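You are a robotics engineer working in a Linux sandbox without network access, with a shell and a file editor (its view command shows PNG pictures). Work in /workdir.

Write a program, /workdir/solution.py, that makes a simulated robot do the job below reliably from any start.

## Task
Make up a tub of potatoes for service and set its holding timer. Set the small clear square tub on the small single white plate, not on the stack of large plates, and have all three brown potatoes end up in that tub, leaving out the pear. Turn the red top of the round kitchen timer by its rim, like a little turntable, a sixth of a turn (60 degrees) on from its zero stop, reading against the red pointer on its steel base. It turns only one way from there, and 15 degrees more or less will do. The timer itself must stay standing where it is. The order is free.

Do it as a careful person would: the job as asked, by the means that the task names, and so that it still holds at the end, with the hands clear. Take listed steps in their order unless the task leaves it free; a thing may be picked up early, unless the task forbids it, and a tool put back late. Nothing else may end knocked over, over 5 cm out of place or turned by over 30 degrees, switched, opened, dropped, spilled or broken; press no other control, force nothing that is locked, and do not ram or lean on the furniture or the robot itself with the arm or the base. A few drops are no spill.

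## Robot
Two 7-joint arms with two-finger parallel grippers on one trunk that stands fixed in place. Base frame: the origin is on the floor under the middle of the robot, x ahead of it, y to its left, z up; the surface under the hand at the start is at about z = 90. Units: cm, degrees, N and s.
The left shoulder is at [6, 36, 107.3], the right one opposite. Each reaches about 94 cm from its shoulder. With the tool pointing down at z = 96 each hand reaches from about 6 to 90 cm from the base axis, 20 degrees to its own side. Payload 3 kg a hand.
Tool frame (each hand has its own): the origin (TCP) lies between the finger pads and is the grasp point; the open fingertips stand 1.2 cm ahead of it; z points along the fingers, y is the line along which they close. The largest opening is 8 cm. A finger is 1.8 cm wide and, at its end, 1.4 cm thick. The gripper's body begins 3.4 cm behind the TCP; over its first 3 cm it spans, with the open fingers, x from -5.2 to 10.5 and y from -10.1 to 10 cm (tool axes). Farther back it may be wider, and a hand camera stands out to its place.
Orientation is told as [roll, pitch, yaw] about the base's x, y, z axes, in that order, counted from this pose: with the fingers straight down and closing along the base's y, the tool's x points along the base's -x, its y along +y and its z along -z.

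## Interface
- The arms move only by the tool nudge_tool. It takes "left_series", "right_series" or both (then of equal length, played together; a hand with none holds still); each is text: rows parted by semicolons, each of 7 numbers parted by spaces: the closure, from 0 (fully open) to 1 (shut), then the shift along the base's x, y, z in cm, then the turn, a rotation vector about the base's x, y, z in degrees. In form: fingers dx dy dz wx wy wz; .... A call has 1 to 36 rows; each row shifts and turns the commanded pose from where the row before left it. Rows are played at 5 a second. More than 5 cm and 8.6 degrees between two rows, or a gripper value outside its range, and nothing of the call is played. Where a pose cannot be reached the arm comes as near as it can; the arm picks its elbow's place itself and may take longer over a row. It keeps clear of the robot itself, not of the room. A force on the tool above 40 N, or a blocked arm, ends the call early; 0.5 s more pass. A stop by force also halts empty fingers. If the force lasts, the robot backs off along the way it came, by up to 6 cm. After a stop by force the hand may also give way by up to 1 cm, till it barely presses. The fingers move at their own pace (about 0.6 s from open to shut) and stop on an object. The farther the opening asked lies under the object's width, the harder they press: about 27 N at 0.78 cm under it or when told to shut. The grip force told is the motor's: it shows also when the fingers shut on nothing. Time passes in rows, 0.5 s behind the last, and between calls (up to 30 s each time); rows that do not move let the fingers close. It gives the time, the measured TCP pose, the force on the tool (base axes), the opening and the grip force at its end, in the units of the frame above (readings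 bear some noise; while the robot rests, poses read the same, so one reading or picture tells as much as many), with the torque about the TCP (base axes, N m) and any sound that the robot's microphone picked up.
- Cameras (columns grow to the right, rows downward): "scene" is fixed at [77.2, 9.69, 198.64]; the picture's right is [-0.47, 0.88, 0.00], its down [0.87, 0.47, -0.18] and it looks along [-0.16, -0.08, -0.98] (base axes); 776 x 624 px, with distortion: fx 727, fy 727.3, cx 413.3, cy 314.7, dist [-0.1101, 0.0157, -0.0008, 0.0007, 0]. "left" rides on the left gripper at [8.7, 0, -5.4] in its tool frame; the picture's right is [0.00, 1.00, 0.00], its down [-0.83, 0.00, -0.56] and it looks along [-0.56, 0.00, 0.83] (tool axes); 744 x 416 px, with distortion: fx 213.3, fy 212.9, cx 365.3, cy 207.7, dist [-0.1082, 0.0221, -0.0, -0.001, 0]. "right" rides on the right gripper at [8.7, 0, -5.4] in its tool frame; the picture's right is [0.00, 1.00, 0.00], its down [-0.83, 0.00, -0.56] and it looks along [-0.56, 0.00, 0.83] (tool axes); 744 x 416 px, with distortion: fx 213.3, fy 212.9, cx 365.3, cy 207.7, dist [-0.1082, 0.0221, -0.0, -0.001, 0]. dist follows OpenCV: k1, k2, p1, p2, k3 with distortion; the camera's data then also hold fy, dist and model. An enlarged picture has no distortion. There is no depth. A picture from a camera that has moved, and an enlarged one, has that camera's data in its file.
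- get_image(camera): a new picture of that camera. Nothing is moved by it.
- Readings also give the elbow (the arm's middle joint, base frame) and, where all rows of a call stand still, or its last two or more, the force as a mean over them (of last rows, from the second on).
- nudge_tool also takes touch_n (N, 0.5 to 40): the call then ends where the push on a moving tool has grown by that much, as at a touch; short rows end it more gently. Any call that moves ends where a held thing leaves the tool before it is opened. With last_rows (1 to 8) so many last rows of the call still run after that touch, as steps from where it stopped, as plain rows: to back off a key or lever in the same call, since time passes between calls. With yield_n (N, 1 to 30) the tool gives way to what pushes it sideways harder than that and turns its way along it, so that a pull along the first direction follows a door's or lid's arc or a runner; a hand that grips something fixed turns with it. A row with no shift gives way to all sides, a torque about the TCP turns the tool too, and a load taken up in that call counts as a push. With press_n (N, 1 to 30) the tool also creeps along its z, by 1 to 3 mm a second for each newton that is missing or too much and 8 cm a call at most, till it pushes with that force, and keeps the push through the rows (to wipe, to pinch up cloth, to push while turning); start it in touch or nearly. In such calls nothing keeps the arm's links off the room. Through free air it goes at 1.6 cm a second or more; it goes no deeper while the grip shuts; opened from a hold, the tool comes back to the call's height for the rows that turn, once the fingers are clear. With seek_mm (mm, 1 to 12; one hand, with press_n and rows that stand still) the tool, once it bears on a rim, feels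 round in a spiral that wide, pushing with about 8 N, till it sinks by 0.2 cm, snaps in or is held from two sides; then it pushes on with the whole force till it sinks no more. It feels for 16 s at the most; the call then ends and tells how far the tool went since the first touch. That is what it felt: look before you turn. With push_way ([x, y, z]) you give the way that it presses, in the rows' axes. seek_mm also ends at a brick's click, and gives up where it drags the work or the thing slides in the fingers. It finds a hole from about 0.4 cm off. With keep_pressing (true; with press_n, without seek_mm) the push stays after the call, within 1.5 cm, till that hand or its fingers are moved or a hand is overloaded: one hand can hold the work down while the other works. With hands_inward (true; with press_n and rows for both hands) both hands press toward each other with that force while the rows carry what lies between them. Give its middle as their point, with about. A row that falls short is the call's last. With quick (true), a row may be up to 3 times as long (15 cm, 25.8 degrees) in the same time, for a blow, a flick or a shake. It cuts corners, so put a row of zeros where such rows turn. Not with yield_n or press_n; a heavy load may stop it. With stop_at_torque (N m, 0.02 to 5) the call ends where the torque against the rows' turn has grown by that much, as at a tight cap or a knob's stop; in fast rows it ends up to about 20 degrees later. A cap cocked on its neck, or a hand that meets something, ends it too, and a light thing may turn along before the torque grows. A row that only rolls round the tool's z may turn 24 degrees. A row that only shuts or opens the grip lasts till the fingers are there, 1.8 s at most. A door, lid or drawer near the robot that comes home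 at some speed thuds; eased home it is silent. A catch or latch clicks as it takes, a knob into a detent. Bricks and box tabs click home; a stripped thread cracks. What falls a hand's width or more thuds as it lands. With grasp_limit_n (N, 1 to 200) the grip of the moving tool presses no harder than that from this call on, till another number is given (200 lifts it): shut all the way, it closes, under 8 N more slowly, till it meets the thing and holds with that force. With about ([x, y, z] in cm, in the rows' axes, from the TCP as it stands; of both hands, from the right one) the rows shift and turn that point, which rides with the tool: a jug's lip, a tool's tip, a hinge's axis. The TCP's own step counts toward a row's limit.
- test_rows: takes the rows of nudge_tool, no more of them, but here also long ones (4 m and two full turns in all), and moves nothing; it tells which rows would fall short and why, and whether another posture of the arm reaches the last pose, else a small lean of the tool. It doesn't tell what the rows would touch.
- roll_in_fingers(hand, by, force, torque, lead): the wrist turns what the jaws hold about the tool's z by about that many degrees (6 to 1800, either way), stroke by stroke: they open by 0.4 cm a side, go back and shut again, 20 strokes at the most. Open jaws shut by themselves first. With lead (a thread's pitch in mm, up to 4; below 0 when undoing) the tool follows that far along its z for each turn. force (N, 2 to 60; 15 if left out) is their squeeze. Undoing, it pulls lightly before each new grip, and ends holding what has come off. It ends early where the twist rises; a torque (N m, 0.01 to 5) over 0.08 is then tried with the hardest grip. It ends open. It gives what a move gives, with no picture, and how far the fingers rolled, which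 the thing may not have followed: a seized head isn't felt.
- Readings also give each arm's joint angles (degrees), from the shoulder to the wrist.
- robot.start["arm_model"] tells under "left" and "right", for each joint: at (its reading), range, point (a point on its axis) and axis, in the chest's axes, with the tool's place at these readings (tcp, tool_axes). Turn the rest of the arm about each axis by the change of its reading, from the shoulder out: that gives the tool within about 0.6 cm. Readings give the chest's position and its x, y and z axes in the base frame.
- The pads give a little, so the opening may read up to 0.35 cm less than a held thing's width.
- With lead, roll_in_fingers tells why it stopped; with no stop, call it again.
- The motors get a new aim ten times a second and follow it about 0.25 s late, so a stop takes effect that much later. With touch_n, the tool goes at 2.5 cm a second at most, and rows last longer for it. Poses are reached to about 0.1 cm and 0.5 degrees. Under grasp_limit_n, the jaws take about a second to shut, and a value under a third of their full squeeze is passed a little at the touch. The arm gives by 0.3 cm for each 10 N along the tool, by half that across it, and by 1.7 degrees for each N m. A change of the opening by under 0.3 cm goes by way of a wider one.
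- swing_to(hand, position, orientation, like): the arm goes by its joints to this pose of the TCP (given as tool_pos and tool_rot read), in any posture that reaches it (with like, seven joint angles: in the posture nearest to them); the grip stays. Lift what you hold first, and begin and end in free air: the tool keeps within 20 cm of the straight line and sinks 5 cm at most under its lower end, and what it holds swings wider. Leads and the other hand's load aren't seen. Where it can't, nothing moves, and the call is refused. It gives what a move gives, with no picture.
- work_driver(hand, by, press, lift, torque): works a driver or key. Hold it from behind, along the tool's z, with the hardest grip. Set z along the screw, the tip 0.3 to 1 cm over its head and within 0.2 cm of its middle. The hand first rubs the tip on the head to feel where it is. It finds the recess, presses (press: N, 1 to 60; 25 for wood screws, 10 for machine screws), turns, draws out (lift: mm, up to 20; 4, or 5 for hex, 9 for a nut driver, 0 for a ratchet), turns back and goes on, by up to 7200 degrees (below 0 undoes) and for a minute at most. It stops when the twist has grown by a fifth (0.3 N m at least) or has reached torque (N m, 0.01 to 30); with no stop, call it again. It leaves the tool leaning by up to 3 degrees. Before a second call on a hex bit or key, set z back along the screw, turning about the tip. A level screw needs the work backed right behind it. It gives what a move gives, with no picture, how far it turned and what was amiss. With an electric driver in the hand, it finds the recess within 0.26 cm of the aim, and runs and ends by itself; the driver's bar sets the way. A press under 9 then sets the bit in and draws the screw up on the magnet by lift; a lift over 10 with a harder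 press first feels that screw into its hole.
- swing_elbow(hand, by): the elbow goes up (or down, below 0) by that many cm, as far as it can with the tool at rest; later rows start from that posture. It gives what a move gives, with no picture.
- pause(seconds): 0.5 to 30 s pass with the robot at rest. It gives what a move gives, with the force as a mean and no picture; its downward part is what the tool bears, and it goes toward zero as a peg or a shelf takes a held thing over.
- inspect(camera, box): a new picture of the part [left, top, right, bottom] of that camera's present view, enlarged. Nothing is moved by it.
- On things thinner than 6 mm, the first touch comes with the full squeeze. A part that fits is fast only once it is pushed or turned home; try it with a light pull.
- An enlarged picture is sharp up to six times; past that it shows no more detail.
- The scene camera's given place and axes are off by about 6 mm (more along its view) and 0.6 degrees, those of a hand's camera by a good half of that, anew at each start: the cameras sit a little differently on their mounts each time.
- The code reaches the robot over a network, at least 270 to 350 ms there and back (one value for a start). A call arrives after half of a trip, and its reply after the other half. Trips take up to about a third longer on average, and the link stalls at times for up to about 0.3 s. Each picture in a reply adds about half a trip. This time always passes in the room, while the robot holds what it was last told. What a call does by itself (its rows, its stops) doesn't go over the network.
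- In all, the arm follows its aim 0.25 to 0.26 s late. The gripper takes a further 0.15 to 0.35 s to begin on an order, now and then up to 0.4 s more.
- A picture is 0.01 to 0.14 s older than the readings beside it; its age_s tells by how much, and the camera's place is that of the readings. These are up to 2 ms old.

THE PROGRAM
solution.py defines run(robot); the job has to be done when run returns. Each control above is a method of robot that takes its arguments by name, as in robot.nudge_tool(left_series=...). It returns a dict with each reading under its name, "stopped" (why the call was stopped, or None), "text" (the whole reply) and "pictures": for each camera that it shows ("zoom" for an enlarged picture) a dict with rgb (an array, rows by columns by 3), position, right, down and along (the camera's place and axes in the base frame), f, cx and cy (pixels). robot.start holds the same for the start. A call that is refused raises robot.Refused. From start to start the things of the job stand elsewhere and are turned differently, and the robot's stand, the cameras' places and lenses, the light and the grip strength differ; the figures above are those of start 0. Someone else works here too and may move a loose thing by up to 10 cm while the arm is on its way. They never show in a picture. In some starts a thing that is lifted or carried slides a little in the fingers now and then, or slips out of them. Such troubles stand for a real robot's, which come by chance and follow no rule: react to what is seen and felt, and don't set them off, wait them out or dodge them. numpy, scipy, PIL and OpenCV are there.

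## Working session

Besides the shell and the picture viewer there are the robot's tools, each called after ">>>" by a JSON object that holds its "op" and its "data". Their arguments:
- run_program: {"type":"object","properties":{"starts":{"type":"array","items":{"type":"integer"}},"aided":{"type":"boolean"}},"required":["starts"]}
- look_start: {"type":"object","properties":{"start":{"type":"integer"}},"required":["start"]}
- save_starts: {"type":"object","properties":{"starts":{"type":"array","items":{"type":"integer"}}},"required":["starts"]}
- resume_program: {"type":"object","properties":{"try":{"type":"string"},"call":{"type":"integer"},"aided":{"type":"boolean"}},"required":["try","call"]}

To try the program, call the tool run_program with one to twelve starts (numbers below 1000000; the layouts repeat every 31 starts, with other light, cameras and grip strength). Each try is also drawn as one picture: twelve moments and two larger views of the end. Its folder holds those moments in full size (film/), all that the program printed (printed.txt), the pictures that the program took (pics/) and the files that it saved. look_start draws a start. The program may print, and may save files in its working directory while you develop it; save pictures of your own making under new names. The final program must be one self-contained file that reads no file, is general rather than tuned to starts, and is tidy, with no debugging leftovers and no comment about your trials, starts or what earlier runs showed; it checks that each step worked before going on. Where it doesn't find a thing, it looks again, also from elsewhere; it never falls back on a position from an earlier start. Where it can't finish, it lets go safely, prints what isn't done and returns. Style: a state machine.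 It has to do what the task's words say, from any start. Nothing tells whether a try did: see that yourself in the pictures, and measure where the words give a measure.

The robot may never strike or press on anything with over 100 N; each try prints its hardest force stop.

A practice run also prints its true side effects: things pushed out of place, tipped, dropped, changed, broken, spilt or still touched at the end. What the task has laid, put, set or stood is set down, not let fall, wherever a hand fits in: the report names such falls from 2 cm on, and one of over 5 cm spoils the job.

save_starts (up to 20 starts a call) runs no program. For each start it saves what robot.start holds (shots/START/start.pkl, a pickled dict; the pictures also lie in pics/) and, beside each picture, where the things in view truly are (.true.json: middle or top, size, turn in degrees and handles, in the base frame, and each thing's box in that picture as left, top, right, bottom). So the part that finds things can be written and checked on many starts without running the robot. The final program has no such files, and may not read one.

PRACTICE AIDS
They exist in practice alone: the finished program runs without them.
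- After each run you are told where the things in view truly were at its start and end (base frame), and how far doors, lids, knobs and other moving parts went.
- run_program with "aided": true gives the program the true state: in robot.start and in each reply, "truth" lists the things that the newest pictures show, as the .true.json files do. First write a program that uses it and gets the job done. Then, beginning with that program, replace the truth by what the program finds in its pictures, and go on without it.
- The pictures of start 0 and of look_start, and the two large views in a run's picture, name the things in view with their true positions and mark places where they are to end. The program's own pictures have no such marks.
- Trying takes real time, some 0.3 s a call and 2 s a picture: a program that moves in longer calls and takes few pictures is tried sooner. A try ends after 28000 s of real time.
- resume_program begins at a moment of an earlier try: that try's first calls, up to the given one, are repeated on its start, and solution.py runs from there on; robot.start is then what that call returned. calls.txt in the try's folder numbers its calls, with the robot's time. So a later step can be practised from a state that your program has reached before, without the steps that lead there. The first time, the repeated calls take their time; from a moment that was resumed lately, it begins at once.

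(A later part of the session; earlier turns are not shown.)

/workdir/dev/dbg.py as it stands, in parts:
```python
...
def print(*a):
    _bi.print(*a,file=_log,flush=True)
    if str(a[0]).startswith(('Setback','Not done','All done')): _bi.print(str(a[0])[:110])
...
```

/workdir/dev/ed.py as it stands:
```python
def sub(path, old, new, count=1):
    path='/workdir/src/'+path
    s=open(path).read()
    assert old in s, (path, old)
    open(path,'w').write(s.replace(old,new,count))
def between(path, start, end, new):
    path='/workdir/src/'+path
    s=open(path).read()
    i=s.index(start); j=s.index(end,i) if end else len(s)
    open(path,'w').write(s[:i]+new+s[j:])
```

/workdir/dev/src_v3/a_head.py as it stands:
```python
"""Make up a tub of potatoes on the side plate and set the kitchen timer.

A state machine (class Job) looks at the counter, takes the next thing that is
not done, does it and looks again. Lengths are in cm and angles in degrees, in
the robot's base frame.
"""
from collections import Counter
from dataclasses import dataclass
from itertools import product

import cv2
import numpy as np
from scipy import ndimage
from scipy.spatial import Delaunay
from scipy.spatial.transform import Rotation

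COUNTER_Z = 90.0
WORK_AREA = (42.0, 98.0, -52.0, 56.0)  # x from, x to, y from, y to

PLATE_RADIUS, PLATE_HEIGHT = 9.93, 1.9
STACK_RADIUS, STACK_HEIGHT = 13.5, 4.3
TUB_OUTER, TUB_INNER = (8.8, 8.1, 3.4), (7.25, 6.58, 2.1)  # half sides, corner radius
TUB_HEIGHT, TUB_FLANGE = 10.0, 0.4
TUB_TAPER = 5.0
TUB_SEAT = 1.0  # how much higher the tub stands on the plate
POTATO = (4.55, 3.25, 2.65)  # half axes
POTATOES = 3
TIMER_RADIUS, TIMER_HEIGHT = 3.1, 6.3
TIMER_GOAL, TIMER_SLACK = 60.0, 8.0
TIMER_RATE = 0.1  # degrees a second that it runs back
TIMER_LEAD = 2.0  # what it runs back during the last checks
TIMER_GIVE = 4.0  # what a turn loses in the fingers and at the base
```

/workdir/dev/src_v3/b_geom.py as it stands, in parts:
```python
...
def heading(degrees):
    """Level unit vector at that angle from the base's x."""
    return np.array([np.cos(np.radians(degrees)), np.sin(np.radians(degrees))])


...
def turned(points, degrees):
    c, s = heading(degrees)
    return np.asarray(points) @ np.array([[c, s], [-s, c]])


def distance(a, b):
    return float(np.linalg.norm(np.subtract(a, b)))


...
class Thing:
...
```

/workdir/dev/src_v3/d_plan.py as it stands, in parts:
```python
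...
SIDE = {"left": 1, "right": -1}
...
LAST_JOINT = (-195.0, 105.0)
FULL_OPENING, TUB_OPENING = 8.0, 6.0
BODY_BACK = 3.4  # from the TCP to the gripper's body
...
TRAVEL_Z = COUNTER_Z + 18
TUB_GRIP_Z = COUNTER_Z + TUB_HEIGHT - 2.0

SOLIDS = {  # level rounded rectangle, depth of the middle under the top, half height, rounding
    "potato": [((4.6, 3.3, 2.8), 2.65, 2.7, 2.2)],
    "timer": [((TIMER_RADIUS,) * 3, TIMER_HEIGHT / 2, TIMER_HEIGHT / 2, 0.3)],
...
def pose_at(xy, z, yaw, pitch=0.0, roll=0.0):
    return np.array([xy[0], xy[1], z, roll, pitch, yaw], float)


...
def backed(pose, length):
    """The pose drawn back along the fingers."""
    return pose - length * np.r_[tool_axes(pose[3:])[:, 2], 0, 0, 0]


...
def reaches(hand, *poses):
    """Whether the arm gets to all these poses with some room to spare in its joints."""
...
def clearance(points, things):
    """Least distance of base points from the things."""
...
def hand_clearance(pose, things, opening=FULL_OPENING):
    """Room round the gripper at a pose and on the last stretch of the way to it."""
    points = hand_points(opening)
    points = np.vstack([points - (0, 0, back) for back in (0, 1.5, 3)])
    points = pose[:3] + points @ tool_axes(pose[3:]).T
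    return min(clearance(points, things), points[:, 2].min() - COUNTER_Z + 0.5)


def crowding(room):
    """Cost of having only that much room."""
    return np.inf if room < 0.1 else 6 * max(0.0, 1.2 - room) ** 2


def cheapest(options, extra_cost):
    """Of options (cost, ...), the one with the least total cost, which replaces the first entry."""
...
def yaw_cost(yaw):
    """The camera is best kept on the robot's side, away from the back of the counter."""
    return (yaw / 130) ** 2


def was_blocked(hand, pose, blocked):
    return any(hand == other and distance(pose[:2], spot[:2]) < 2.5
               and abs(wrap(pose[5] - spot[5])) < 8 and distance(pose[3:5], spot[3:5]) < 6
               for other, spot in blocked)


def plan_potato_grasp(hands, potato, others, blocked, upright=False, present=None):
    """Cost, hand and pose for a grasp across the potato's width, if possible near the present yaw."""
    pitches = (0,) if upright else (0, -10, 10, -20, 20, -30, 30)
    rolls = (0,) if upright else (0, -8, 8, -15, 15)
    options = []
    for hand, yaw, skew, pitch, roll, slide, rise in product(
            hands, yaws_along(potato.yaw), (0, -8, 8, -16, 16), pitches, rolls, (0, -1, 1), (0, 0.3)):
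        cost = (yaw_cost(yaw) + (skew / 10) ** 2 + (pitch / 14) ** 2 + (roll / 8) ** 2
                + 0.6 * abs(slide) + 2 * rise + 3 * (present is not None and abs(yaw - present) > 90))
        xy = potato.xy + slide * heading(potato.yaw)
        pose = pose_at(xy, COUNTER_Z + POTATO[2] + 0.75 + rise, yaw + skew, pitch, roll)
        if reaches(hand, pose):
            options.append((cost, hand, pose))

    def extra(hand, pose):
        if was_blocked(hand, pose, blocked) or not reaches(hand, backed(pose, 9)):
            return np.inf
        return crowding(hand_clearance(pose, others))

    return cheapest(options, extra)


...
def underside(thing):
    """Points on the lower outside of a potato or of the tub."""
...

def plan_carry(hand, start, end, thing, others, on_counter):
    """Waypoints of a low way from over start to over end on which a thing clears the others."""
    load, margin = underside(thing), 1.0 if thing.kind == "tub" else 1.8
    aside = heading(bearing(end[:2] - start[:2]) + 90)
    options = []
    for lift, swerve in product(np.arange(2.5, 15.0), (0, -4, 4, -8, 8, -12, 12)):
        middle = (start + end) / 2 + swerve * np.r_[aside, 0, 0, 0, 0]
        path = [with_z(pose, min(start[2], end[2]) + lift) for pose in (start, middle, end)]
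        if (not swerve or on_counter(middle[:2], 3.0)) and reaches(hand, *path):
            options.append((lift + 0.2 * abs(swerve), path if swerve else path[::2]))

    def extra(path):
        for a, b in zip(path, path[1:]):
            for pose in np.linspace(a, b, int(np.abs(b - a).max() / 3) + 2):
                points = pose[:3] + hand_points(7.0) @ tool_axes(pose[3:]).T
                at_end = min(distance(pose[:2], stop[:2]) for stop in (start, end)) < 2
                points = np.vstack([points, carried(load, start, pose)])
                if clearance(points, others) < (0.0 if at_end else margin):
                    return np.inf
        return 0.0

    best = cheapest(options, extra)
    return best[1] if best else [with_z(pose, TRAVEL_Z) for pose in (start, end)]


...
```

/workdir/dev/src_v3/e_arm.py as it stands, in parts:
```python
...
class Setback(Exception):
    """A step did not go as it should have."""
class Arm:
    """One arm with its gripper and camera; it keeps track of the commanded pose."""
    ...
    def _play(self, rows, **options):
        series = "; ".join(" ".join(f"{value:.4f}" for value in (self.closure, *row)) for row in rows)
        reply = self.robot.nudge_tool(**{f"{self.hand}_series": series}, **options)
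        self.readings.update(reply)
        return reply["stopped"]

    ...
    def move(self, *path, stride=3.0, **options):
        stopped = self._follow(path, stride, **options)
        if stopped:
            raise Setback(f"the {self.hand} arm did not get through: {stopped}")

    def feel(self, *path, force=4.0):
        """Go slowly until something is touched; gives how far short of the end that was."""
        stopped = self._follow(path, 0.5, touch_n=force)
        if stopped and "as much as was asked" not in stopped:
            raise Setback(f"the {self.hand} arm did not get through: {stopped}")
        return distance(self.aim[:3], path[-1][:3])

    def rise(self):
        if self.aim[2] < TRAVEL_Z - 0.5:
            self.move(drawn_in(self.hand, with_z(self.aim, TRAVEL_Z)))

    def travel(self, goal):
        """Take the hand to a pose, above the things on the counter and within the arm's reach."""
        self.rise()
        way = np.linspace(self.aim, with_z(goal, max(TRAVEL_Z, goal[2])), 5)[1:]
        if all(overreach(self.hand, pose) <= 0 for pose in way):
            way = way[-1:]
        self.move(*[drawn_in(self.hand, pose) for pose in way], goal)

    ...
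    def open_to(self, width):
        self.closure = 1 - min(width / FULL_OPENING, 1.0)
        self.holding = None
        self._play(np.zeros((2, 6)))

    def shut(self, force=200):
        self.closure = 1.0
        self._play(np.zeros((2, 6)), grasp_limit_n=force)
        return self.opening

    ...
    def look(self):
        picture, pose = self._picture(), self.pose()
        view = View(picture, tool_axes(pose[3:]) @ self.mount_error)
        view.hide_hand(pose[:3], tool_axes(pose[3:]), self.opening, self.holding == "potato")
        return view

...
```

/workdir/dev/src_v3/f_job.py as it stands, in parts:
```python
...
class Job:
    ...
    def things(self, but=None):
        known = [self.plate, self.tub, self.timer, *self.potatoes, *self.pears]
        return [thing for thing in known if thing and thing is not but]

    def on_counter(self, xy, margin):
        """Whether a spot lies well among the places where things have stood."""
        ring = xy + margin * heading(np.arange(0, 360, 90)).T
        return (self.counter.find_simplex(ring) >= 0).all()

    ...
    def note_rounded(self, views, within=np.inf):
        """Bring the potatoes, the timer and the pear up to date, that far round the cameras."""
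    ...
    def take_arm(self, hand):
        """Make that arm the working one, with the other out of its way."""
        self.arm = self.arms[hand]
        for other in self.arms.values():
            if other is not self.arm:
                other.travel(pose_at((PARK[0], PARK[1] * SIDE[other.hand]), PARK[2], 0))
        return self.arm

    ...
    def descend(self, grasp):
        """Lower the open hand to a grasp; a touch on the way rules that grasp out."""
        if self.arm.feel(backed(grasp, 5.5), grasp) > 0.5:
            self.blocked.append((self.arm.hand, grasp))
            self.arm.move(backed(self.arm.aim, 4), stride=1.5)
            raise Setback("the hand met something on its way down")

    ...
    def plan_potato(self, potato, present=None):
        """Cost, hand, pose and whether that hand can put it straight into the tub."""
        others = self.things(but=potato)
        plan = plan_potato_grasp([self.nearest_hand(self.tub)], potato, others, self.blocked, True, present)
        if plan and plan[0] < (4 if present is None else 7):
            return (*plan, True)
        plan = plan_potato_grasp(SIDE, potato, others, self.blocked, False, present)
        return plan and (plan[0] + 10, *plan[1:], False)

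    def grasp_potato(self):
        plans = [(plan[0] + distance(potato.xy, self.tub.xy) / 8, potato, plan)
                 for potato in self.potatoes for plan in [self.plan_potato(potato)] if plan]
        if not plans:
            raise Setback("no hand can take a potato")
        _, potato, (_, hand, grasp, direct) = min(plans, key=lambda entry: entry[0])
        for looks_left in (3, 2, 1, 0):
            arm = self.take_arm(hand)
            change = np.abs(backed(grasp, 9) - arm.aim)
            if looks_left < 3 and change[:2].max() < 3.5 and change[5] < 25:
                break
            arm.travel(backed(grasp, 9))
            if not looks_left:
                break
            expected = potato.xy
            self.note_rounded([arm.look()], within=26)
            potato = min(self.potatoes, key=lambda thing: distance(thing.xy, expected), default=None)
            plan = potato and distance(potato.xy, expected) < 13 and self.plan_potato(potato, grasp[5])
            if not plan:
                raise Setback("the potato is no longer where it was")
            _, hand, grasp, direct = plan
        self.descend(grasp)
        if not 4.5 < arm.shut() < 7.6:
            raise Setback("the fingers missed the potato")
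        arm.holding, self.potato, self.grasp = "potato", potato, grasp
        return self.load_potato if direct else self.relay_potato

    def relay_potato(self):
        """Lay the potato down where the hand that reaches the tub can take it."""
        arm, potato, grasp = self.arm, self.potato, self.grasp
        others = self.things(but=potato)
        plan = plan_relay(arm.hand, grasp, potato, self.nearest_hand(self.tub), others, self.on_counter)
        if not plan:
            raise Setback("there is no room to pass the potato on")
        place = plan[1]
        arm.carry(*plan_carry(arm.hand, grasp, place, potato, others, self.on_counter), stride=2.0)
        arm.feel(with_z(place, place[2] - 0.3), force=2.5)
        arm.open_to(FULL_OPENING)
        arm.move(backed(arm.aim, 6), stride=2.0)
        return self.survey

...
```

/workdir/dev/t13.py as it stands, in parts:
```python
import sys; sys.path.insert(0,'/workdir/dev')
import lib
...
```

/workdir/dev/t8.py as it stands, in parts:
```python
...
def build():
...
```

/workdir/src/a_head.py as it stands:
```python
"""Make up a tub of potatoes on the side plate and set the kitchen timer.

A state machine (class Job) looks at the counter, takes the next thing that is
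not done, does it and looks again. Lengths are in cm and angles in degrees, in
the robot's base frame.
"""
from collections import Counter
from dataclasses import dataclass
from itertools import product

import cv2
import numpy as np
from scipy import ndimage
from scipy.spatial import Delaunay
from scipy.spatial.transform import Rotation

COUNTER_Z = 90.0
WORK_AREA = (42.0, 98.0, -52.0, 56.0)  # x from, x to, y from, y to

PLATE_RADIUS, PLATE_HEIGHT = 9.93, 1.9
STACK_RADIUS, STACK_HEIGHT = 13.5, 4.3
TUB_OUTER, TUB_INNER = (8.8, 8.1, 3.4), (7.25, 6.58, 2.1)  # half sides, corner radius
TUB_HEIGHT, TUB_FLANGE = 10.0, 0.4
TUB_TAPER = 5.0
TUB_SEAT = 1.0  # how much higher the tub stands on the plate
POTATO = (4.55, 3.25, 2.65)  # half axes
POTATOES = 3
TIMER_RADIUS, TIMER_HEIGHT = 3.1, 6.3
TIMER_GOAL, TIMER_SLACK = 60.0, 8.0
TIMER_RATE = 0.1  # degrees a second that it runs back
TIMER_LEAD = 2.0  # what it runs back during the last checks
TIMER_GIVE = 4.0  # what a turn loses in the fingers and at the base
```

```bash
cd /workdir
cat > /tmp/e.py <<'E'
import sys; sys.path.insert(0,'/workdir/dev')
from ed import *
sub('a_head.py','from dataclasses import dataclass','from dataclasses import dataclass, replace')
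sub('d_plan.py','''def plan_carry(''','''def plan_push(potato, others, blocked, on_counter):
    """Cost, hand and the poses between which the shut fingers push a potato into the open."""
    options = []
    for way in heading(np.arange(0, 360, 20)).T:
        stages = [replace(potato, xy=potato.xy + share * PUSH * way) for share in (0.3, 0.6, 1.0)]
        rooms = [clearance(underside(stage), others) for stage in stages]
        if min(rooms) < -0.5 or not on_counter(stages[-1].xy, 3.0):
            continue
        behind = potato.xy - (np.linalg.norm(turned(way, -potato.yaw) * POTATO[:2]) + 2.2) * way
        for hand, yaw, pitch in product(SIDE, range(-180, 181, 20), (0, -15, 15, -30, 30)):
            start = pose_at(behind, POTATO_GRIP_Z, yaw, pitch)
            end = start + (PUSH + 1) * np.r_[way, 0, 0, 0, 0]
            if reaches(hand, start, end):
                cost = yaw_cost(yaw) + (pitch / 14) ** 2 + max(0.0, PUSH - rooms[-1]) / 2
                options.append((cost, hand, start, end))

    def extra(hand, start, end):
        if was_blocked(hand, start, blocked) or not reaches(hand, backed(start, 9)):
            return np.inf
        return crowding(min(hand_clearance(pose, others, PUSH_OPENING)
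                            for pose in np.linspace(start, end, 4)))

    return cheapest(options, extra)


def plan_carry(''')
sub('d_plan.py','FULL_OPENING, TUB_OPENING = 8.0, 6.0','FULL_OPENING, TUB_OPENING, PUSH_OPENING = 8.0, 6.0, 0.4')
sub('d_plan.py','TUB_GRIP_Z = COUNTER_Z + TUB_HEIGHT - 2.0\n','TUB_GRIP_Z = COUNTER_Z + TUB_HEIGHT - 2.0\nPOTATO_GRIP_Z = COUNTER_Z + POTATO[2] + 0.75\nPUSH = 8.0  # how far a hemmed-in potato is pushed\n')
sub('d_plan.py','COUNTER_Z + POTATO[2] + 0.75 + rise','POTATO_GRIP_Z + rise')
sub('e_arm.py','''    def rise(self):''','''    def trim(self):
        """Take out what the hand still lies beside its aim."""
        self._play([np.r_[(self.aim - self.pose())[:2], np.zeros(4)], np.zeros(6)])

    def rise(self):''')
sub('f_job.py','''        others = self.things(but=potato)
        plan = plan_potato_grasp([''','''        if sum(distance(pose[:2], potato.xy) < 3 for _, pose in self.blocked) >= 3:
            return None
        others = self.things(but=potato)
        plan = plan_potato_grasp([''')
sub('f_job.py','''            raise Setback("no hand can take a potato")
''','''            return self.push_potato
''')
sub('f_job.py','''            expected = potato.xy
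            self.note_rounded([arm.look()], within=26)
            potato = min(self.potatoes, key=lambda thing: distance(thing.xy, expected), default=None)
            plan = potato and distance(potato.xy, expected) < 13 and self.plan_potato(potato, grasp[5])
            if not plan:
                raise Setback("the potato is no longer where it was")
''','''            expected = potato.xy
            self.note_rounded([arm.look()], within=26)
            potato = min(self.potatoes, key=lambda thing: distance(thing.xy, expected), default=None)
            if not potato or distance(potato.xy, expected) > 13:
                raise Setback("the potato is no longer where it was")
            plan = self.plan_potato(potato, grasp[5])
            if not plan:
                return self.decide
''')
sub('f_job.py','''            raise Setback("the fingers missed the potato")''','''            self.blocked.append((hand, grasp))
            raise Setback("the fingers missed the potato")''')
sub('f_job.py','''    def relay_potato(self):''','''    def push_potato(self):
        """Push a potato that no hand can take away from what hems it in."""
        plans = [plan_push(potato, self.things(but=potato), self.blocked, self.on_counter)
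                 for potato in self.potatoes]
        if not any(plans):
            raise Setback("no hand can get at a potato")
        _, hand, start, end = min(filter(None, plans), key=lambda plan: plan[0])
        arm = self.take_arm(hand)
        arm.travel(backed(start, 9))
        arm.open_to(PUSH_OPENING)
        self.descend(start)
        if arm.feel(end) < PUSH / 2:
            self.blocked.clear()
        else:
            self.blocked.append((hand, start))
        arm.move(backed(arm.aim, 7), stride=2.0)
        arm.open_to(FULL_OPENING)
        return self.survey

    def relay_potato(self):''')
sub('f_job.py','''        self.descend(grasp)
        if abs(arm.shut(force=20)''','''        self.descend(grasp)
        arm.trim()
        if abs(arm.shut(force=20)''')
E
python3 /tmp/e.py
cat > dev/chaos.py <<'E'

# ---- development: forced drops
_rng=np.random.default_rng()
_left={'potato':2,'tub':0}
_carry=Arm.carry
def _chaos(self,*path,stride):
    import inspect
    caller=inspect.stack()[1].function
    if self.holding=='potato' and _left['potato']>0 and caller in('load_potato','relay_potato') and _rng.random()<(0.7 if caller=='load_potato' else 0.25):
        _left['potato']-=1
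        f=_rng.uniform(0.2,0.7)
        self.move(path[0],path[0]+f*(path[1]-path[0]),stride=stride)
        self.closure=0.0; self._play(np.zeros((2,6))); self.closure=1.0; self._play(np.zeros((2,6)))
        raise Setback('CHAOS drop in %s at %s'%(caller,self.aim[:3].round(1)))
    return _carry(self,*path,stride=stride)
Arm.carry=_chaos
E
cat > dev/build.sh <<'E'
cd /workdir; cat src/*.py > solution.py; [ -n "$1" ] && cat dev/dbg.py >> solution.py; [ -n "$2" ] && cat dev/$2.py >> solution.py; python3 -m py_compile solution.py && wc -l solution.py
E
bash dev/build.sh dbg chaos; cat dev/lib.py
```

```text
1436 solution.py
import glob
exec(''.join(open(f).read() for f in sorted(glob.glob('/workdir/src/*.py'))))
R0=np.diag([-1.,1.,-1.])
def rotm(rpy): return Rotation.from_euler('xyz',rpy,degrees=True).as_matrix()@R0
def calview(d,c):
    v=View(d['pictures'][c])
    if c!='scene':
        p=np.array(d[c+'_tool_pos']); R=rotm(d[c+'_tool_rot'])
        e,q=mount_error(v,p,R,8.0); v.position=v.position+R@e; v.q=q; v.hide_hand(p,R,8.0)
    return v
```

```bash
cd /workdir; cat > dev/t14.py <<'E'
import sys,time; sys.path.insert(0,'/workdir/dev')
from lib import *
rng=np.random.default_rng(0)
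res=Counter(); 
for i in range(60):
    p=np.array([rng.uniform(64,74),rng.uniform(-31,-21)])
    plate=Thing('plate',p,0,91.9); tub=Thing('tub',p+rng.normal(0,.4,2),rng.choice([0,90])+rng.normal(0,5),101)
    timer=Thing('timer',np.array([rng.uniform(54,72),rng.uniform(6,21)]),0,96.3); pear=Thing('pear',np.array([rng.uniform(60,70),rng.uniform(32,42)]),0,99.7)
    others=[plate,tub,timer,pear]
    while True:
        a=rng.choice(3,p=[.6,.2,.2]); ref=[plate,timer,pear][a]
        xy=ref.xy+rng.uniform(4,19)*heading(rng.uniform(0,180) if a==0 else rng.uniform(0,360))
        pot=Thing('potato',xy,rng.uniform(-90,90),95.3)
        c=clearance(underside(pot),others)
        if -0.1<c<2: break
    t=time.process_time()
    g=plan_potato_grasp(SIDE,pot,others,[])
    t1=time.process_time()-t; t=time.process_time()
    pu=None if g else plan_push(pot,others,[],lambda xy,m: 50<xy[0]<80)
    t2=time.process_time()-t
    res[(ref.kind,bool(g),bool(pu))]+=1
    if not g: print(ref.kind,(xy-ref.xy).round(1),round(pot.yaw),'c%.1f'%c,'%.1f %.1f'%(t1,t2),pu and (round(pu[0],1),pu[1],pu[2].round(0),(pu[3]-pu[2])[:2].round(0)))
print(res)
E
python3 dev/t14.py
```

```text
plate [14.8  0.7] 46 c0.9 1.7 0.2 None
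plate [-3.  13.8] 23 c0.8 8.3 8.9 (np.float64(7.3), 'left', array([ 71., -11.,  93.,   0., -30., -80.]), array([-9.,  0.]))
plate [-9.  11.6] 33 c0.5 7.9 9.6 (np.float64(7.1), 'left', array([ 58., -15.,  93.,   0., -30., -40.]), array([7., 6.]))
plate [ 4.3 13.6] -1 c1.0 4.8 3.2 None
timer [ 2.9 -5.9] 33 c0.2 8.4 3.3 (np.float64(2.5), 'left', array([ 70.,  18.,  93.,   0.,  15., -40.]), array([-4., -8.]))
plate [-13.    2.7] -79 c0.1 7.1 2.0 (np.float64(12.0), 'left', array([ 55., -15.,  93.,   0., -30., -20.]), array([-2., -9.]))
plate [ 7.9 12.1] 5 c0.8 4.1 2.2 None
plate [13.8  0.5] -81 c0.9 2.6 0.2 None
Counter({('plate', True, False): 28, ('pear', True, False): 15, ('timer', True, False): 9, ('plate', False, False): 4, ('plate', False, True): 3, ('timer', False, True): 1})
```

```bash
cd /workdir; cat > /tmp/e.py <<'E'
import sys; sys.path.insert(0,'/workdir/dev')
from ed import *
between('d_plan.py','        for hand, yaw, pitch in product(SIDE, range(-180, 181, 20)','def plan_carry(','''        shift = (PUSH + 1) * np.r_[way, 0, 0, 0, 0]
        for hand, yaw, pitch, roll in product(SIDE, range(-120, 121, 15), (0, -15, 15, -30, 30),
                                              (0, -15, 15)):
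            start = pose_at(behind, POTATO_GRIP_Z + 0.4, yaw, pitch, roll)
            cost = yaw_cost(yaw) + (pitch / 14) ** 2 + (roll / 10) ** 2 + max(0.0, PUSH - rooms[-1]) / 2
            options.append((cost, hand, start, start + shift))

    def extra(hand, start, end):
        if (not reaches(hand, start, end, backed(start, 9)) or was_blocked(hand, start, blocked)
                or hand_clearance(start, others, PUSH_OPENING) < 0):
            return np.inf
        return crowding(min(hand_clearance(pose, others, PUSH_OPENING)
                            for pose in np.linspace(start, end, 4)))

    return cheapest(options, extra)


''')
E
python3 /tmp/e.py; sed -i 's/50<xy\[0\]<80/50<xy[0]<88/; s/range(60)/range(120)/' dev/t14.py; python3 dev/t14.py
```

```text
plate [14.8  0.7] 46 c0.9 1.5 0.6 None
plate [-3.  13.8] 23 c0.8 6.1 6.9 (np.float64(6.8), 'left', array([ 71., -11.,  94.,   0., -15., -90.]), array([-9.,  0.]))
plate [-9.  11.6] 33 c0.5 7.4 9.8 (np.float64(7.1), 'left', array([ 58., -15.,  94.,   0., -30., -45.]), array([7., 6.]))
plate [ 4.3 13.6] -1 c1.0 5.0 3.2 (np.float64(5.1), 'right', array([ 68., -17.,  94.,   0., -15., -75.]), array([9., 0.]))
timer [ 2.9 -5.9] 33 c0.2 8.4 1.0 (np.float64(1.5), 'left', array([ 70.,  18.,  94.,   0.,   0., -30.]), array([-4., -8.]))
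plate [-13.    2.7] -79 c0.1 7.4 2.2 (np.float64(10.1), 'left', array([ 55., -15.,  94.,   0., -30., -15.]), array([-2., -9.]))
plate [ 7.9 12.1] 5 c0.8 4.2 3.6 (np.float64(6.7), 'right', array([ 71., -17.,  94.,   0., -30., -75.]), array([9., 0.]))
plate [13.8  0.5] -81 c0.9 2.9 1.5 None
plate [13.3  5.3] -81 c1.1 3.5 3.8 None
plate [ 6.1 14.2] 6 c1.7 4.5 1.5 (np.float64(2.9), 'right', array([ 70., -15.,  94.,   0., -15., -75.]), array([9., 0.]))
plate [ 5.7 12.7] -30 c0.7 7.6 5.3 (np.float64(6.7), 'left', array([ 65., -10.,  94.,   0., -30., -90.]), array([9., 0.]))
plate [11.9  8.3] -76 c0.2 3.0 3.1 None
plate [ 2.8 14.3] -12 c1.5 8.3 2.5 (np.float64(3.4), 'left', array([ 60.,  -8.,  94.,   0., -15., -75.]), array([9., 0.]))
plate [-11.9   7.4] 61 c0.3 6.5 2.9 (np.float64(7.1), 'left', array([ 52., -22.,  94.,   0., -30., -15.]), array([2., 9.]))
plate [ 2.  13.7] -11 c0.8 8.0 7.4 (np.float64(7.7), 'left', array([ 61., -10.,  94.,   0., -30., -75.]), array([9., 0.]))
plate [ 5.  13.7] 5 c1.0 7.5 6.3 (np.float64(7.1), 'left', array([ 62., -11.,  94.,   0., -30., -75.]), array([9., 0.]))
plate [14.5  1.1] 16 c0.6 2.8 0.9 None
plate [ 8.  12.3] -25 c1.5 3.2 2.6 (np.float64(5.8), 'right', array([ 69., -18.,  94.,   0., -30., -75.]), array([9., 0.]))
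plate [13.   5.3] -1 c0.1 2.3 0.8 None
plate [14.9  7. ] 51 c1.9 1.1 1.1 None
Counter({('plate', True, False): 57, ('pear', True, False): 22, ('timer', True, False): 21, ('plate', False, True): 12, ('plate', False, False): 7, ('timer', False, True): 1})
```

```bash
cd /workdir; grep -n "def plan_push" -A32 src/d_plan.py; grep -n "def push_potato" -A22 src/f_job.py; ls runs | tail -3
```

```text
243:def plan_push(potato, others, blocked, on_counter):
244-    """Cost, hand and the poses between which the shut fingers push a potato into the open."""
245-    options = []
246-    for way in heading(np.arange(0, 360, 20)).T:
247-        stages = [replace(potato, xy=potato.xy + share * PUSH * way) for share in (0.3, 0.6, 1.0)]
248-        rooms = [clearance(underside(stage), others) for stage in stages]
249-        if min(rooms) < -0.5 or not on_counter(stages[-1].xy, 3.0):
250-            continue
251-        behind = potato.xy - (np.linalg.norm(turned(way, -potato.yaw) * POTATO[:2]) + 2.2) * way
252-        shift = (PUSH + 1) * np.r_[way, 0, 0, 0, 0]
253-        for hand, yaw, pitch, roll in product(SIDE, range(-120, 121, 15), (0, -15, 15, -30, 30),
254-                                              (0, -15, 15)):
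255-            start = pose_at(behind, POTATO_GRIP_Z + 0.4, yaw, pitch, roll)
256-            cost = yaw_cost(yaw) + (pitch / 14) ** 2 + (roll / 10) ** 2 + max(0.0, PUSH - rooms[-1]) / 2
257-            options.append((cost, hand, start, start + shift))
258-
259-    def extra(hand, start, end):
260-        if (not reaches(hand, start, end, backed(start, 9)) or was_blocked(hand, start, blocked)
261-                or hand_clearance(start, others, PUSH_OPENING) < 0):
262-            return np.inf
263-        return crowding(min(hand_clearance(pose, others, PUSH_OPENING)
264-                            for pose in np.linspace(start, end, 4)))
265-
266-    return cheapest(options, extra)
267-
268-
269-def plan_carry(hand, start, end, thing, others, on_counter):
270-    """Waypoints of a low way from over start to over end on which a thing clears the others."""
271-    load, margin = underside(thing), 1.0 if thing.kind == "tub" else 1.8
272-    aside = heading(bearing(end[:2] - start[:2]) + 90)
273-    options = []
274-    for lift, swerve in product(np.arange(2.5, 15.0), (0, -4, 4, -8, 8, -12, 12)):
275-        middle = (start + end) / 2 + swerve * np.r_[aside, 0, 0, 0, 0]
323:    def push_potato(self):
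324-        """Push a potato that no hand can take away from what hems it in."""
325-        plans = [plan_push(potato, self.things(but=potato), self.blocked, self.on_counter)
326-                 for potato in self.potatoes]
327-        if not any(plans):
328-            raise Setback("no hand can get at a potato")
329-        _, hand, start, end = min(filter(None, plans), key=lambda plan: plan[0])
330-        arm = self.take_arm(hand)
331-        arm.travel(backed(start, 9))
332-        arm.open_to(PUSH_OPENING)
333-        self.descend(start)
334-        if arm.feel(end) < PUSH / 2:
335-            self.blocked.clear()
336-        else:
337-            self.blocked.append((hand, start))
338-        arm.move(backed(arm.aim, 7), stride=2.0)
339-        arm.open_to(FULL_OPENING)
340-        return self.survey
341-
342-    def relay_potato(self):
343-        """Lay the potato down where the hand that reaches the tub can take it."""
344-        arm, potato, grasp = self.arm, self.potato, self.grasp
345-        others = self.things(but=potato)
012_start3128
012_start3130
013_start3128
```

```bash
cd /workdir; cat > /tmp/e.py <<'E'
import sys; sys.path.insert(0,'/workdir/dev')
from ed import *
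sub('d_plan.py','''        shift = (PUSH + 1) * np.r_[way, 0, 0, 0, 0]
''','''        shift = (PUSH + 1) * np.r_[way, 0, 0, 0, 0]
        way_cost = max(0.0, PUSH - rooms[-1]) / 2 + max(0.0, stages[-1].xy[0] - 76) / 2
''')
sub('d_plan.py','''            cost = yaw_cost(yaw) + (pitch / 14) ** 2 + (roll / 10) ** 2 + max(0.0, PUSH - rooms[-1]) / 2
''','''            cost = way_cost + yaw_cost(yaw) + (pitch / 14) ** 2 + (roll / 10) ** 2
''')
E
python3 /tmp/e.py; bash dev/build.sh dbg chaos
```

```text
1438 solution.py
```

>>> {"op": "run_program", "data": {"starts": [3201,3202,3203,3204,3205,3206,3207,3208], "aided": true}}

```text
start 3201: the program ran to its end; ended at 442 s after 192 calls; force stops 0; side effects: none; picture: runs/014_start3201/film.png
truly, at the start (base frame, cm): clear tub middle [71.0, -2.0, 95.0], turned -180.0 degrees; side plate middle [69.0, -21.0, 91.0], turned -180.0 degrees; potato middle [75.7, 17.8, 92.6], turned 83.0 degrees; potato middle [65.7, 30.2, 92.6], turned 117.0 degrees; potato middle [77.0, 32.0, 92.6], turned -180.0 degrees; dial middle [60.3, 18.9, 94.8], turned to 0.0 degrees (shut 0.0, open 355.0); kitchen timer middle [60.3, 18.9, 91.7], turned 151.0 degrees; pear middle [65.0, 42.0, 94.9], turned 180.0 degrees
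truly, at the end (base frame, cm): clear tub middle [69.2, -21.1, 96.2], turned 179.0 degrees; side plate middle [69.1, -20.9, 91.0], turned -180.0 degrees; potato middle [66.4, -22.5, 94.2], turned -52.0 degrees; potato middle [69.1, -21.9, 98.8], turned -51.0 degrees; potato middle [71.9, -19.4, 94.5], turned 122.0 degrees; dial middle [60.1, 18.8, 94.8], turned to 58.7 degrees (shut 0.0, open 355.0); kitchen timer middle [60.1, 18.8, 91.7], turned 146.0 degrees; pear middle [65.0, 42.0, 94.9], turned 180.0 degrees; drying cloth middle [73.9, -48.1, 90.3]
truly, parts that move: dial turns from 0 (shut) to 355 (open) degrees: 0 at the start, 0 to 60.8 on the way, 58.7 at the end; left clean ware counter sliding door slides from 0 (shut) to 590 (open) mm: 0 at the start, 0 to 0 on the way, 0 at the end
Setback: CHAOS drop in load_potato at [ 67.8  -0.9 108.4]
Setback: CHAOS drop in relay_potato at [75.5 22.7 95.9]
All done.

start 3202: the program ran to its end; ended at 501 s after 195 calls; force stops 0; side effects: none; picture: runs/014_start3202/film.png
truly, at the start (base frame, cm): clear tub middle [71.0, -2.0, 95.0], turned 180.0 degrees; side plate middle [69.0, -21.0, 91.0], turned 180.0 degrees; potato middle [75.5, 16.4, 92.6], turned 173.0 degrees; potato middle [63.0, 30.0, 92.6], turned 180.0 degrees; potato middle [77.0, 32.0, 92.6], turned 180.0 degrees; dial middle [58.9, 17.5, 94.8], turned to 0.0 degrees (shut 0.0, open 355.0); pear middle [65.0, 42.0, 94.9], turned 180.0 degrees; kitchen timer middle [58.9, 17.5, 91.7], turned 121.0 degrees
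truly, at the end (base frame, cm): clear tub middle [68.8, -21.1, 96.2], turned 180.0 degrees; side plate middle [69.1, -21.3, 91.0], turned 179.0 degrees; potato middle [68.2, -22.4, 99.1], turned -132.0 degrees; potato middle [66.2, -19.2, 94.6], turned -127.0 degrees; potato middle [70.6, -22.9, 94.1], turned -140.0 degrees; dial middle [58.8, 17.5, 94.8], turned to 58.5 degrees (shut 0.0, open 355.0); kitchen timer middle [58.8, 17.5, 91.7], turned 116.0 degrees; pear middle [65.0, 42.0, 94.9], turned 180.0 degrees; drying cloth middle [73.9, -48.1, 90.3]
truly, parts that move: dial turns from 0 (shut) to 355 (open) degrees: 0 at the start, 0 to 60.5 on the way, 58.5 at the end; left clean ware counter sliding door slides from 0 (shut) to 590 (open) mm: 0 at the start, 0 to 0 on the way, 0 at the end
Setback: CHAOS drop in load_potato at [ 67.5  -7.6 108.4]
All done.

start 3203: the program ran to its end; ended at 483 s after 200 calls; force stops 0; side effects: none; picture: runs/014_start3203/film.png
truly, at the start (base frame, cm): clear tub middle [71.0, -7.0, 95.0], turned 180.0 degrees; side plate middle [69.0, -26.0, 91.0], turned 180.0 degrees; potato middle [79.0, 13.0, 92.6], turned 180.0 degrees; potato middle [60.3, 24.0, 92.6], turned 15.0 degrees; potato middle [77.0, 27.0, 92.6], turned 180.0 degrees; dial middle [68.5, 7.9, 94.8], turned to 0.0 degrees (shut 0.0, open 355.0); pear middle [65.0, 37.0, 94.9], turned 180.0 degrees; mug middle [95.9, 19.3, 155.7], turned -91.0 degrees
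truly, at the end (base frame, cm): clear tub middle [68.9, -26.3, 96.2], turned 179.0 degrees; side plate middle [69.0, -26.1, 91.0], turned 180.0 degrees; potato middle [68.2, -28.5, 94.3], turned 158.0 degrees; potato middle [71.3, -23.7, 94.4], turned -28.0 degrees; potato middle [69.7, -27.4, 99.1], turned 141.0 degrees; dial middle [68.7, 7.7, 94.8], turned to 59.8 degrees (shut 0.0, open 355.0); pear middle [65.0, 37.0, 94.9], turned 180.0 degrees; kitchen timer middle [68.7, 7.7, 91.7], turned -48.0 degrees
truly, parts that move: dial turns from 0 (shut) to 355 (open) degrees: 0 at the start, 0 to 61.6 on the way, 59.8 at the end; left clean ware counter sliding door slides from 0 (shut) to 590 (open) mm: 0 at the start, 0 to 0 on the way, 0 at the end
Setback: the hand met something on its way down
Setback: CHAOS drop in load_potato at [ 70.  -10.  108.4]
Setback: CHAOS drop in load_potato at [ 63.3  -6.6 108.4]
All done.

start 3204: the program ran to its end; ended at 547 s after 212 calls; force stops 0; side effects: none; picture: runs/014_start3204/film.png
truly, at the start (base frame, cm): clear tub middle [66.0, -7.0, 95.0], turned 180.0 degrees; side plate middle [64.0, -26.0, 91.0], turned 180.0 degrees; potato middle [71.4, 13.0, 92.6], turned 23.0 degrees; potato middle [59.8, 24.7, 92.6], turned 73.0 degrees; potato middle [72.0, 27.0, 92.6], turned 180.0 degrees; dial middle [57.2, 9.0, 94.8], turned to 0.0 degrees (shut 0.0, open 355.0); pear middle [60.0, 37.0, 94.9], turned 180.0 degrees; kitchen timer middle [57.2, 9.0, 91.7], turned 15.0 degrees; tumbler middle [90.8, -9.9, 155.6], turned -81.0 degrees; washing up bowl middle [94.0, -19.0, 97.5], turned -90.0 degrees
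truly, at the end (base frame, cm): clear tub middle [64.2, -26.5, 96.2], turned 177.0 degrees; side plate middle [63.9, -26.2, 91.0], turned -178.0 degrees; potato middle [67.0, -24.0, 94.7], turned -41.0 degrees; potato middle [62.1, -27.9, 94.2], turned -46.0 degrees; potato middle [64.0, -26.7, 99.1], turned 130.0 degrees; dial middle [57.0, 10.3, 94.8], turned to 63.1 degrees (shut 0.0, open 355.0); pear middle [60.0, 37.0, 94.9], turned 180.0 degrees; kitchen timer middle [57.0, 10.3, 91.7], turned 7.0 degrees; washing up bowl middle [94.0, -19.0, 97.5], turned -90.0 degrees
truly, parts that move: dial turns from 0 (shut) to 355 (open) degrees: 0 at the start, 0 to 65.1 on the way, 63.1 at the end; left clean ware counter sliding door slides from 0 (shut) to 590 (open) mm: 0 at the start, 0 to 0 on the way, 0 at the end
Setback: CHAOS drop in load_potato at [ 65.9 -15.2 108.4]
Setback: CHAOS drop in load_potato at [ 65.8 -16.5 107.5]
All done.

start 3205: the program ran to its end; ended at 826 s after 249 calls; force stops 15, the hardest at 58 N; side effects: none; picture: runs/014_start3205/film.png
truly, at the start (base frame, cm): clear tub middle [66.0, -2.0, 95.0], turned 180.0 degrees; side plate middle [64.0, -21.0, 91.0], turned 180.0 degrees; potato middle [68.8, 22.6, 92.6], turned -1.0 degrees; potato middle [58.0, 30.0, 92.6], turned 180.0 degrees; potato middle [71.8, 33.3, 92.6], turned -99.0 degrees; dial middle [61.9, 11.3, 94.8], turned to 0.0 degrees (shut 0.0, open 355.0); pear middle [60.0, 42.0, 94.9], turned 180.0 degrees
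truly, at the end (base frame, cm): clear tub middle [63.8, -21.4, 96.2], turned -180.0 degrees; side plate middle [64.0, -21.0, 91.0], turned -180.0 degrees; potato middle [63.9, -23.2, 93.9], turned -17.0 degrees; potato middle [60.6, -22.2, 98.5], turned 135.0 degrees; potato middle [68.8, -9.5, 92.8], turned 169.0 degrees; dial middle [61.7, 11.2, 94.8], turned to 60.9 degrees (shut 0.0, open 355.0); kitchen timer middle [61.7, 11.2, 91.7], turned 163.0 degrees; pear middle [60.0, 42.0, 94.9], turned 180.0 degrees; drying cloth middle [68.9, -48.1, 90.3]; washing up bowl middle [95.1, -14.5, 97.5], turned -90.0 degrees
truly, parts that move: dial turns from 0 (shut) to 355 (open) degrees: 0 at the start, 0 to 62.6 on the way, 60.9 at the end; left clean ware counter sliding door slides from 0 (shut) to 590 (open) mm: 0 at the start, 0 to 0 on the way, 0 at the end
Setback: CHAOS drop in relay_potato at [ 70.1  21.8 100.9]
Setback: CHAOS drop in load_potato at [ 62.8 -14.5 108.4]
Setback: the left arm did not get through: stopped in row 23 (left hand): the force on the tool passed its lim
Setback: the left arm did not get through: stopped in row 23 (left hand): the force on the tool passed its lim
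Setback: the left arm did not get through: stopped in row 23 (left hand): the force on the tool passed its lim
Setback: the left arm did not get through: stopped in row 23 (left hand): the force on the tool passed its lim
Setback: the left arm did not get through: stopped in row 23 (left hand): the force on the tool passed its lim
Setback: the left arm did not get through: stopped in row 23 (left hand): the force on the tool passed its lim
Setback: the left arm did not get through: stopped in row 23 (left hand): the force on the tool passed its lim
Setback: the left arm did not get through: stopped in row 23 (left hand): the force on the tool passed its lim
Setback: the left arm did not get through: stopped in row 23 (left hand): the force on the tool passed its lim
Setback: the left arm did not get through: stopped in row 23 (left hand): the force on the tool passed its lim
Setback: the left arm did not get through: stopped in row 23 (left hand): the force on the tool passed its lim
Setback: the left arm did not get through: stopped in row 23 (left hand): the force on the tool passed its lim
Setback: the left arm did not get through: stopped in row 23 (left hand): the force on the tool passed its lim
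Setback: the left arm did not get through: stopped in row 23 (left hand): the force on the tool passed its lim
Setback: the left arm did not get through: stopped in row 23 (left hand): the force on the tool passed its lim
Not done: not all potatoes are in the tub

start 3206: the program ran to its end; ended at 557 s after 210 calls; force stops 0; side effects: none; picture: runs/014_start3206/film.png
truly, at the start (base frame, cm): clear tub middle [65.5, -4.1, 95.0], turned -89.0 degrees; side plate middle [64.0, -26.0, 91.0], turned 180.0 degrees; potato middle [74.0, 13.0, 92.6], turned 180.0 degrees; potato middle [60.0, 23.9, 92.6], turned 104.0 degrees; potato middle [72.0, 27.0, 92.6], turned 180.0 degrees; dial middle [57.5, 12.6, 94.8], turned to 0.0 degrees (shut 0.0, open 355.0); pear middle [60.0, 37.0, 94.9], turned 180.0 degrees; kitchen timer middle [57.5, 12.6, 91.7], turned -123.0 degrees
truly, at the end (base frame, cm): clear tub middle [64.5, -26.7, 96.2], turned -94.0 degrees; side plate middle [64.0, -26.5, 91.0], turned 179.0 degrees; potato middle [63.0, -22.2, 97.5], turned -169.0 degrees; potato middle [62.2, -30.3, 98.4], turned 155.0 degrees; potato middle [64.9, -26.0, 94.2], turned -151.0 degrees; dial middle [57.4, 12.4, 94.8], turned to 61.9 degrees (shut 0.0, open 355.0); kitchen timer middle [57.4, 12.4, 91.7], turned -125.0 degrees; pear middle [60.0, 37.0, 94.9], turned 180.0 degrees; washing up bowl middle [94.0, -19.0, 97.5], turned -90.0 degrees
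truly, parts that move: dial turns from 0 (shut) to 355 (open) degrees: 0 at the start, 0 to 63.8 on the way, 61.9 at the end; left clean ware counter sliding door slides from 0 (shut) to 590 (open) mm: 0 at the start, 0 to 0 on the way, 0 at the end
Setback: CHAOS drop in load_potato at [ 65.5 -12.7 107.5]
Setback: CHAOS drop in relay_potato at [69.3 15.2 95.9]
All done.

start 3207: the program ran to its end; ended at 793 s after 295 calls; force stops 3, the hardest at 48 N; side effects: none; picture: runs/014_start3207/film.png
truly, at the start (base frame, cm): clear tub middle [65.6, -0.4, 95.0], turned 91.0 degrees; side plate middle [69.0, -21.0, 91.0], turned 180.0 degrees; potato middle [76.5, 18.8, 92.6], turned 51.0 degrees; potato middle [64.1, 29.5, 92.6], turned 138.0 degrees; potato middle [77.0, 32.0, 92.6], turned 180.0 degrees; dial middle [60.0, 17.6, 94.8], turned to 0.0 degrees (shut 0.0, open 355.0); pear middle [65.0, 42.0, 94.9], turned 180.0 degrees; kitchen timer middle [60.0, 17.6, 91.7], turned 131.0 degrees
truly, at the end (base frame, cm): clear tub middle [69.0, -21.0, 96.2], turned 91.0 degrees; side plate middle [69.0, -21.0, 91.0], turned -180.0 degrees; potato middle [81.9, -9.0, 92.3], turned 117.0 degrees; potato middle [68.2, -24.0, 94.2], turned 159.0 degrees; potato middle [70.9, -18.3, 94.8], turned 130.0 degrees; dial middle [59.8, 17.5, 94.8], turned to 59.1 degrees (shut 0.0, open 355.0); kitchen timer middle [59.8, 17.5, 91.7], turned 126.0 degrees; pear middle [65.0, 42.0, 94.9], turned 180.0 degrees; drying cloth middle [73.9, -48.1, 90.3]
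truly, parts that move: dial turns from 0 (shut) to 355 (open) degrees: 0 at the start, 0 to 61.5 on the way, 59.1 at the end; left clean ware counter sliding door slides from 0 (shut) to 590 (open) mm: 0 at the start, 0 to 0 on the way, 0 at the end
Setback: CHAOS drop in load_potato at [ 68.4  -8.8 107.5]
Setback: CHAOS drop in load_potato at [ 67.4  -3.1 107.5]
Setback: the left arm did not get through: stopped in row 17 (left hand): the force on the tool passed its lim
Setback: the right arm did not get through: stopped in row 19 (right hand): the force on the tool passed its l
Setback: the right arm did not get through: stopped in row 19 (right hand): the force on the tool passed its l
Setback: the right arm did not get through: it fell short
Setback: the right arm did not get through: it fell short
Setback: the hand met something on its way down
Setback: no hand can get at a potato
Setback: the hand met something on its way down
Setback: no hand can get at a potato
Setback: no hand can get at a potato
Not done: not all potatoes are in the tub

start 3208: the program ran to its end; ended at 460 s after 191 calls; force stops 0; side effects: timer was pushed out of place; picture: runs/014_start3208/film.png
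truly, at the start (base frame, cm): clear tub middle [67.5, -3.1, 95.0], turned -85.0 degrees; side plate middle [69.0, -26.0, 91.0], turned 180.0 degrees; potato middle [75.4, 13.9, 92.6], turned -92.0 degrees; potato middle [62.3, 25.1, 92.6], turned 168.0 degrees; potato middle [76.3, 29.3, 92.6], turned 18.0 degrees; dial middle [62.7, 15.0, 94.8], turned to 0.0 degrees (shut 0.0, open 355.0); pear middle [65.0, 37.0, 94.9], turned 180.0 degrees; kitchen timer middle [62.7, 15.0, 91.7], turned 178.0 degrees
truly, at the end (base frame, cm): clear tub middle [69.0, -26.0, 96.2], turned -88.0 degrees; side plate middle [69.0, -26.1, 91.0], turned -179.0 degrees; potato middle [67.6, -28.6, 94.2], turned 151.0 degrees; potato middle [70.7, -27.6, 98.5], turned 140.0 degrees; potato middle [70.6, -23.3, 94.2], turned -32.0 degrees; dial middle [66.0, 2.9, 94.8], turned to 61.4 degrees (shut 0.0, open 355.0); pear middle [65.0, 37.0, 94.9], turned 180.0 degrees; kitchen timer middle [66.0, 2.9, 91.7], turned 167.0 degrees
truly, parts that move: dial turns from 0 (shut) to 355 (open) degrees: 0 at the start, 0 to 63.3 on the way, 61.4 at the end; left clean ware counter sliding door slides from 0 (shut) to 590 (open) mm: 0 at the start, 0 to 0 on the way, 0 at the end
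Setback: the right arm did not get through: stopped in row 11 (right hand): the held thing left the tool; the 
Setback: the left arm did not get through: stopped in row 4 (left hand): the held thing left the tool; the com
All done.
```

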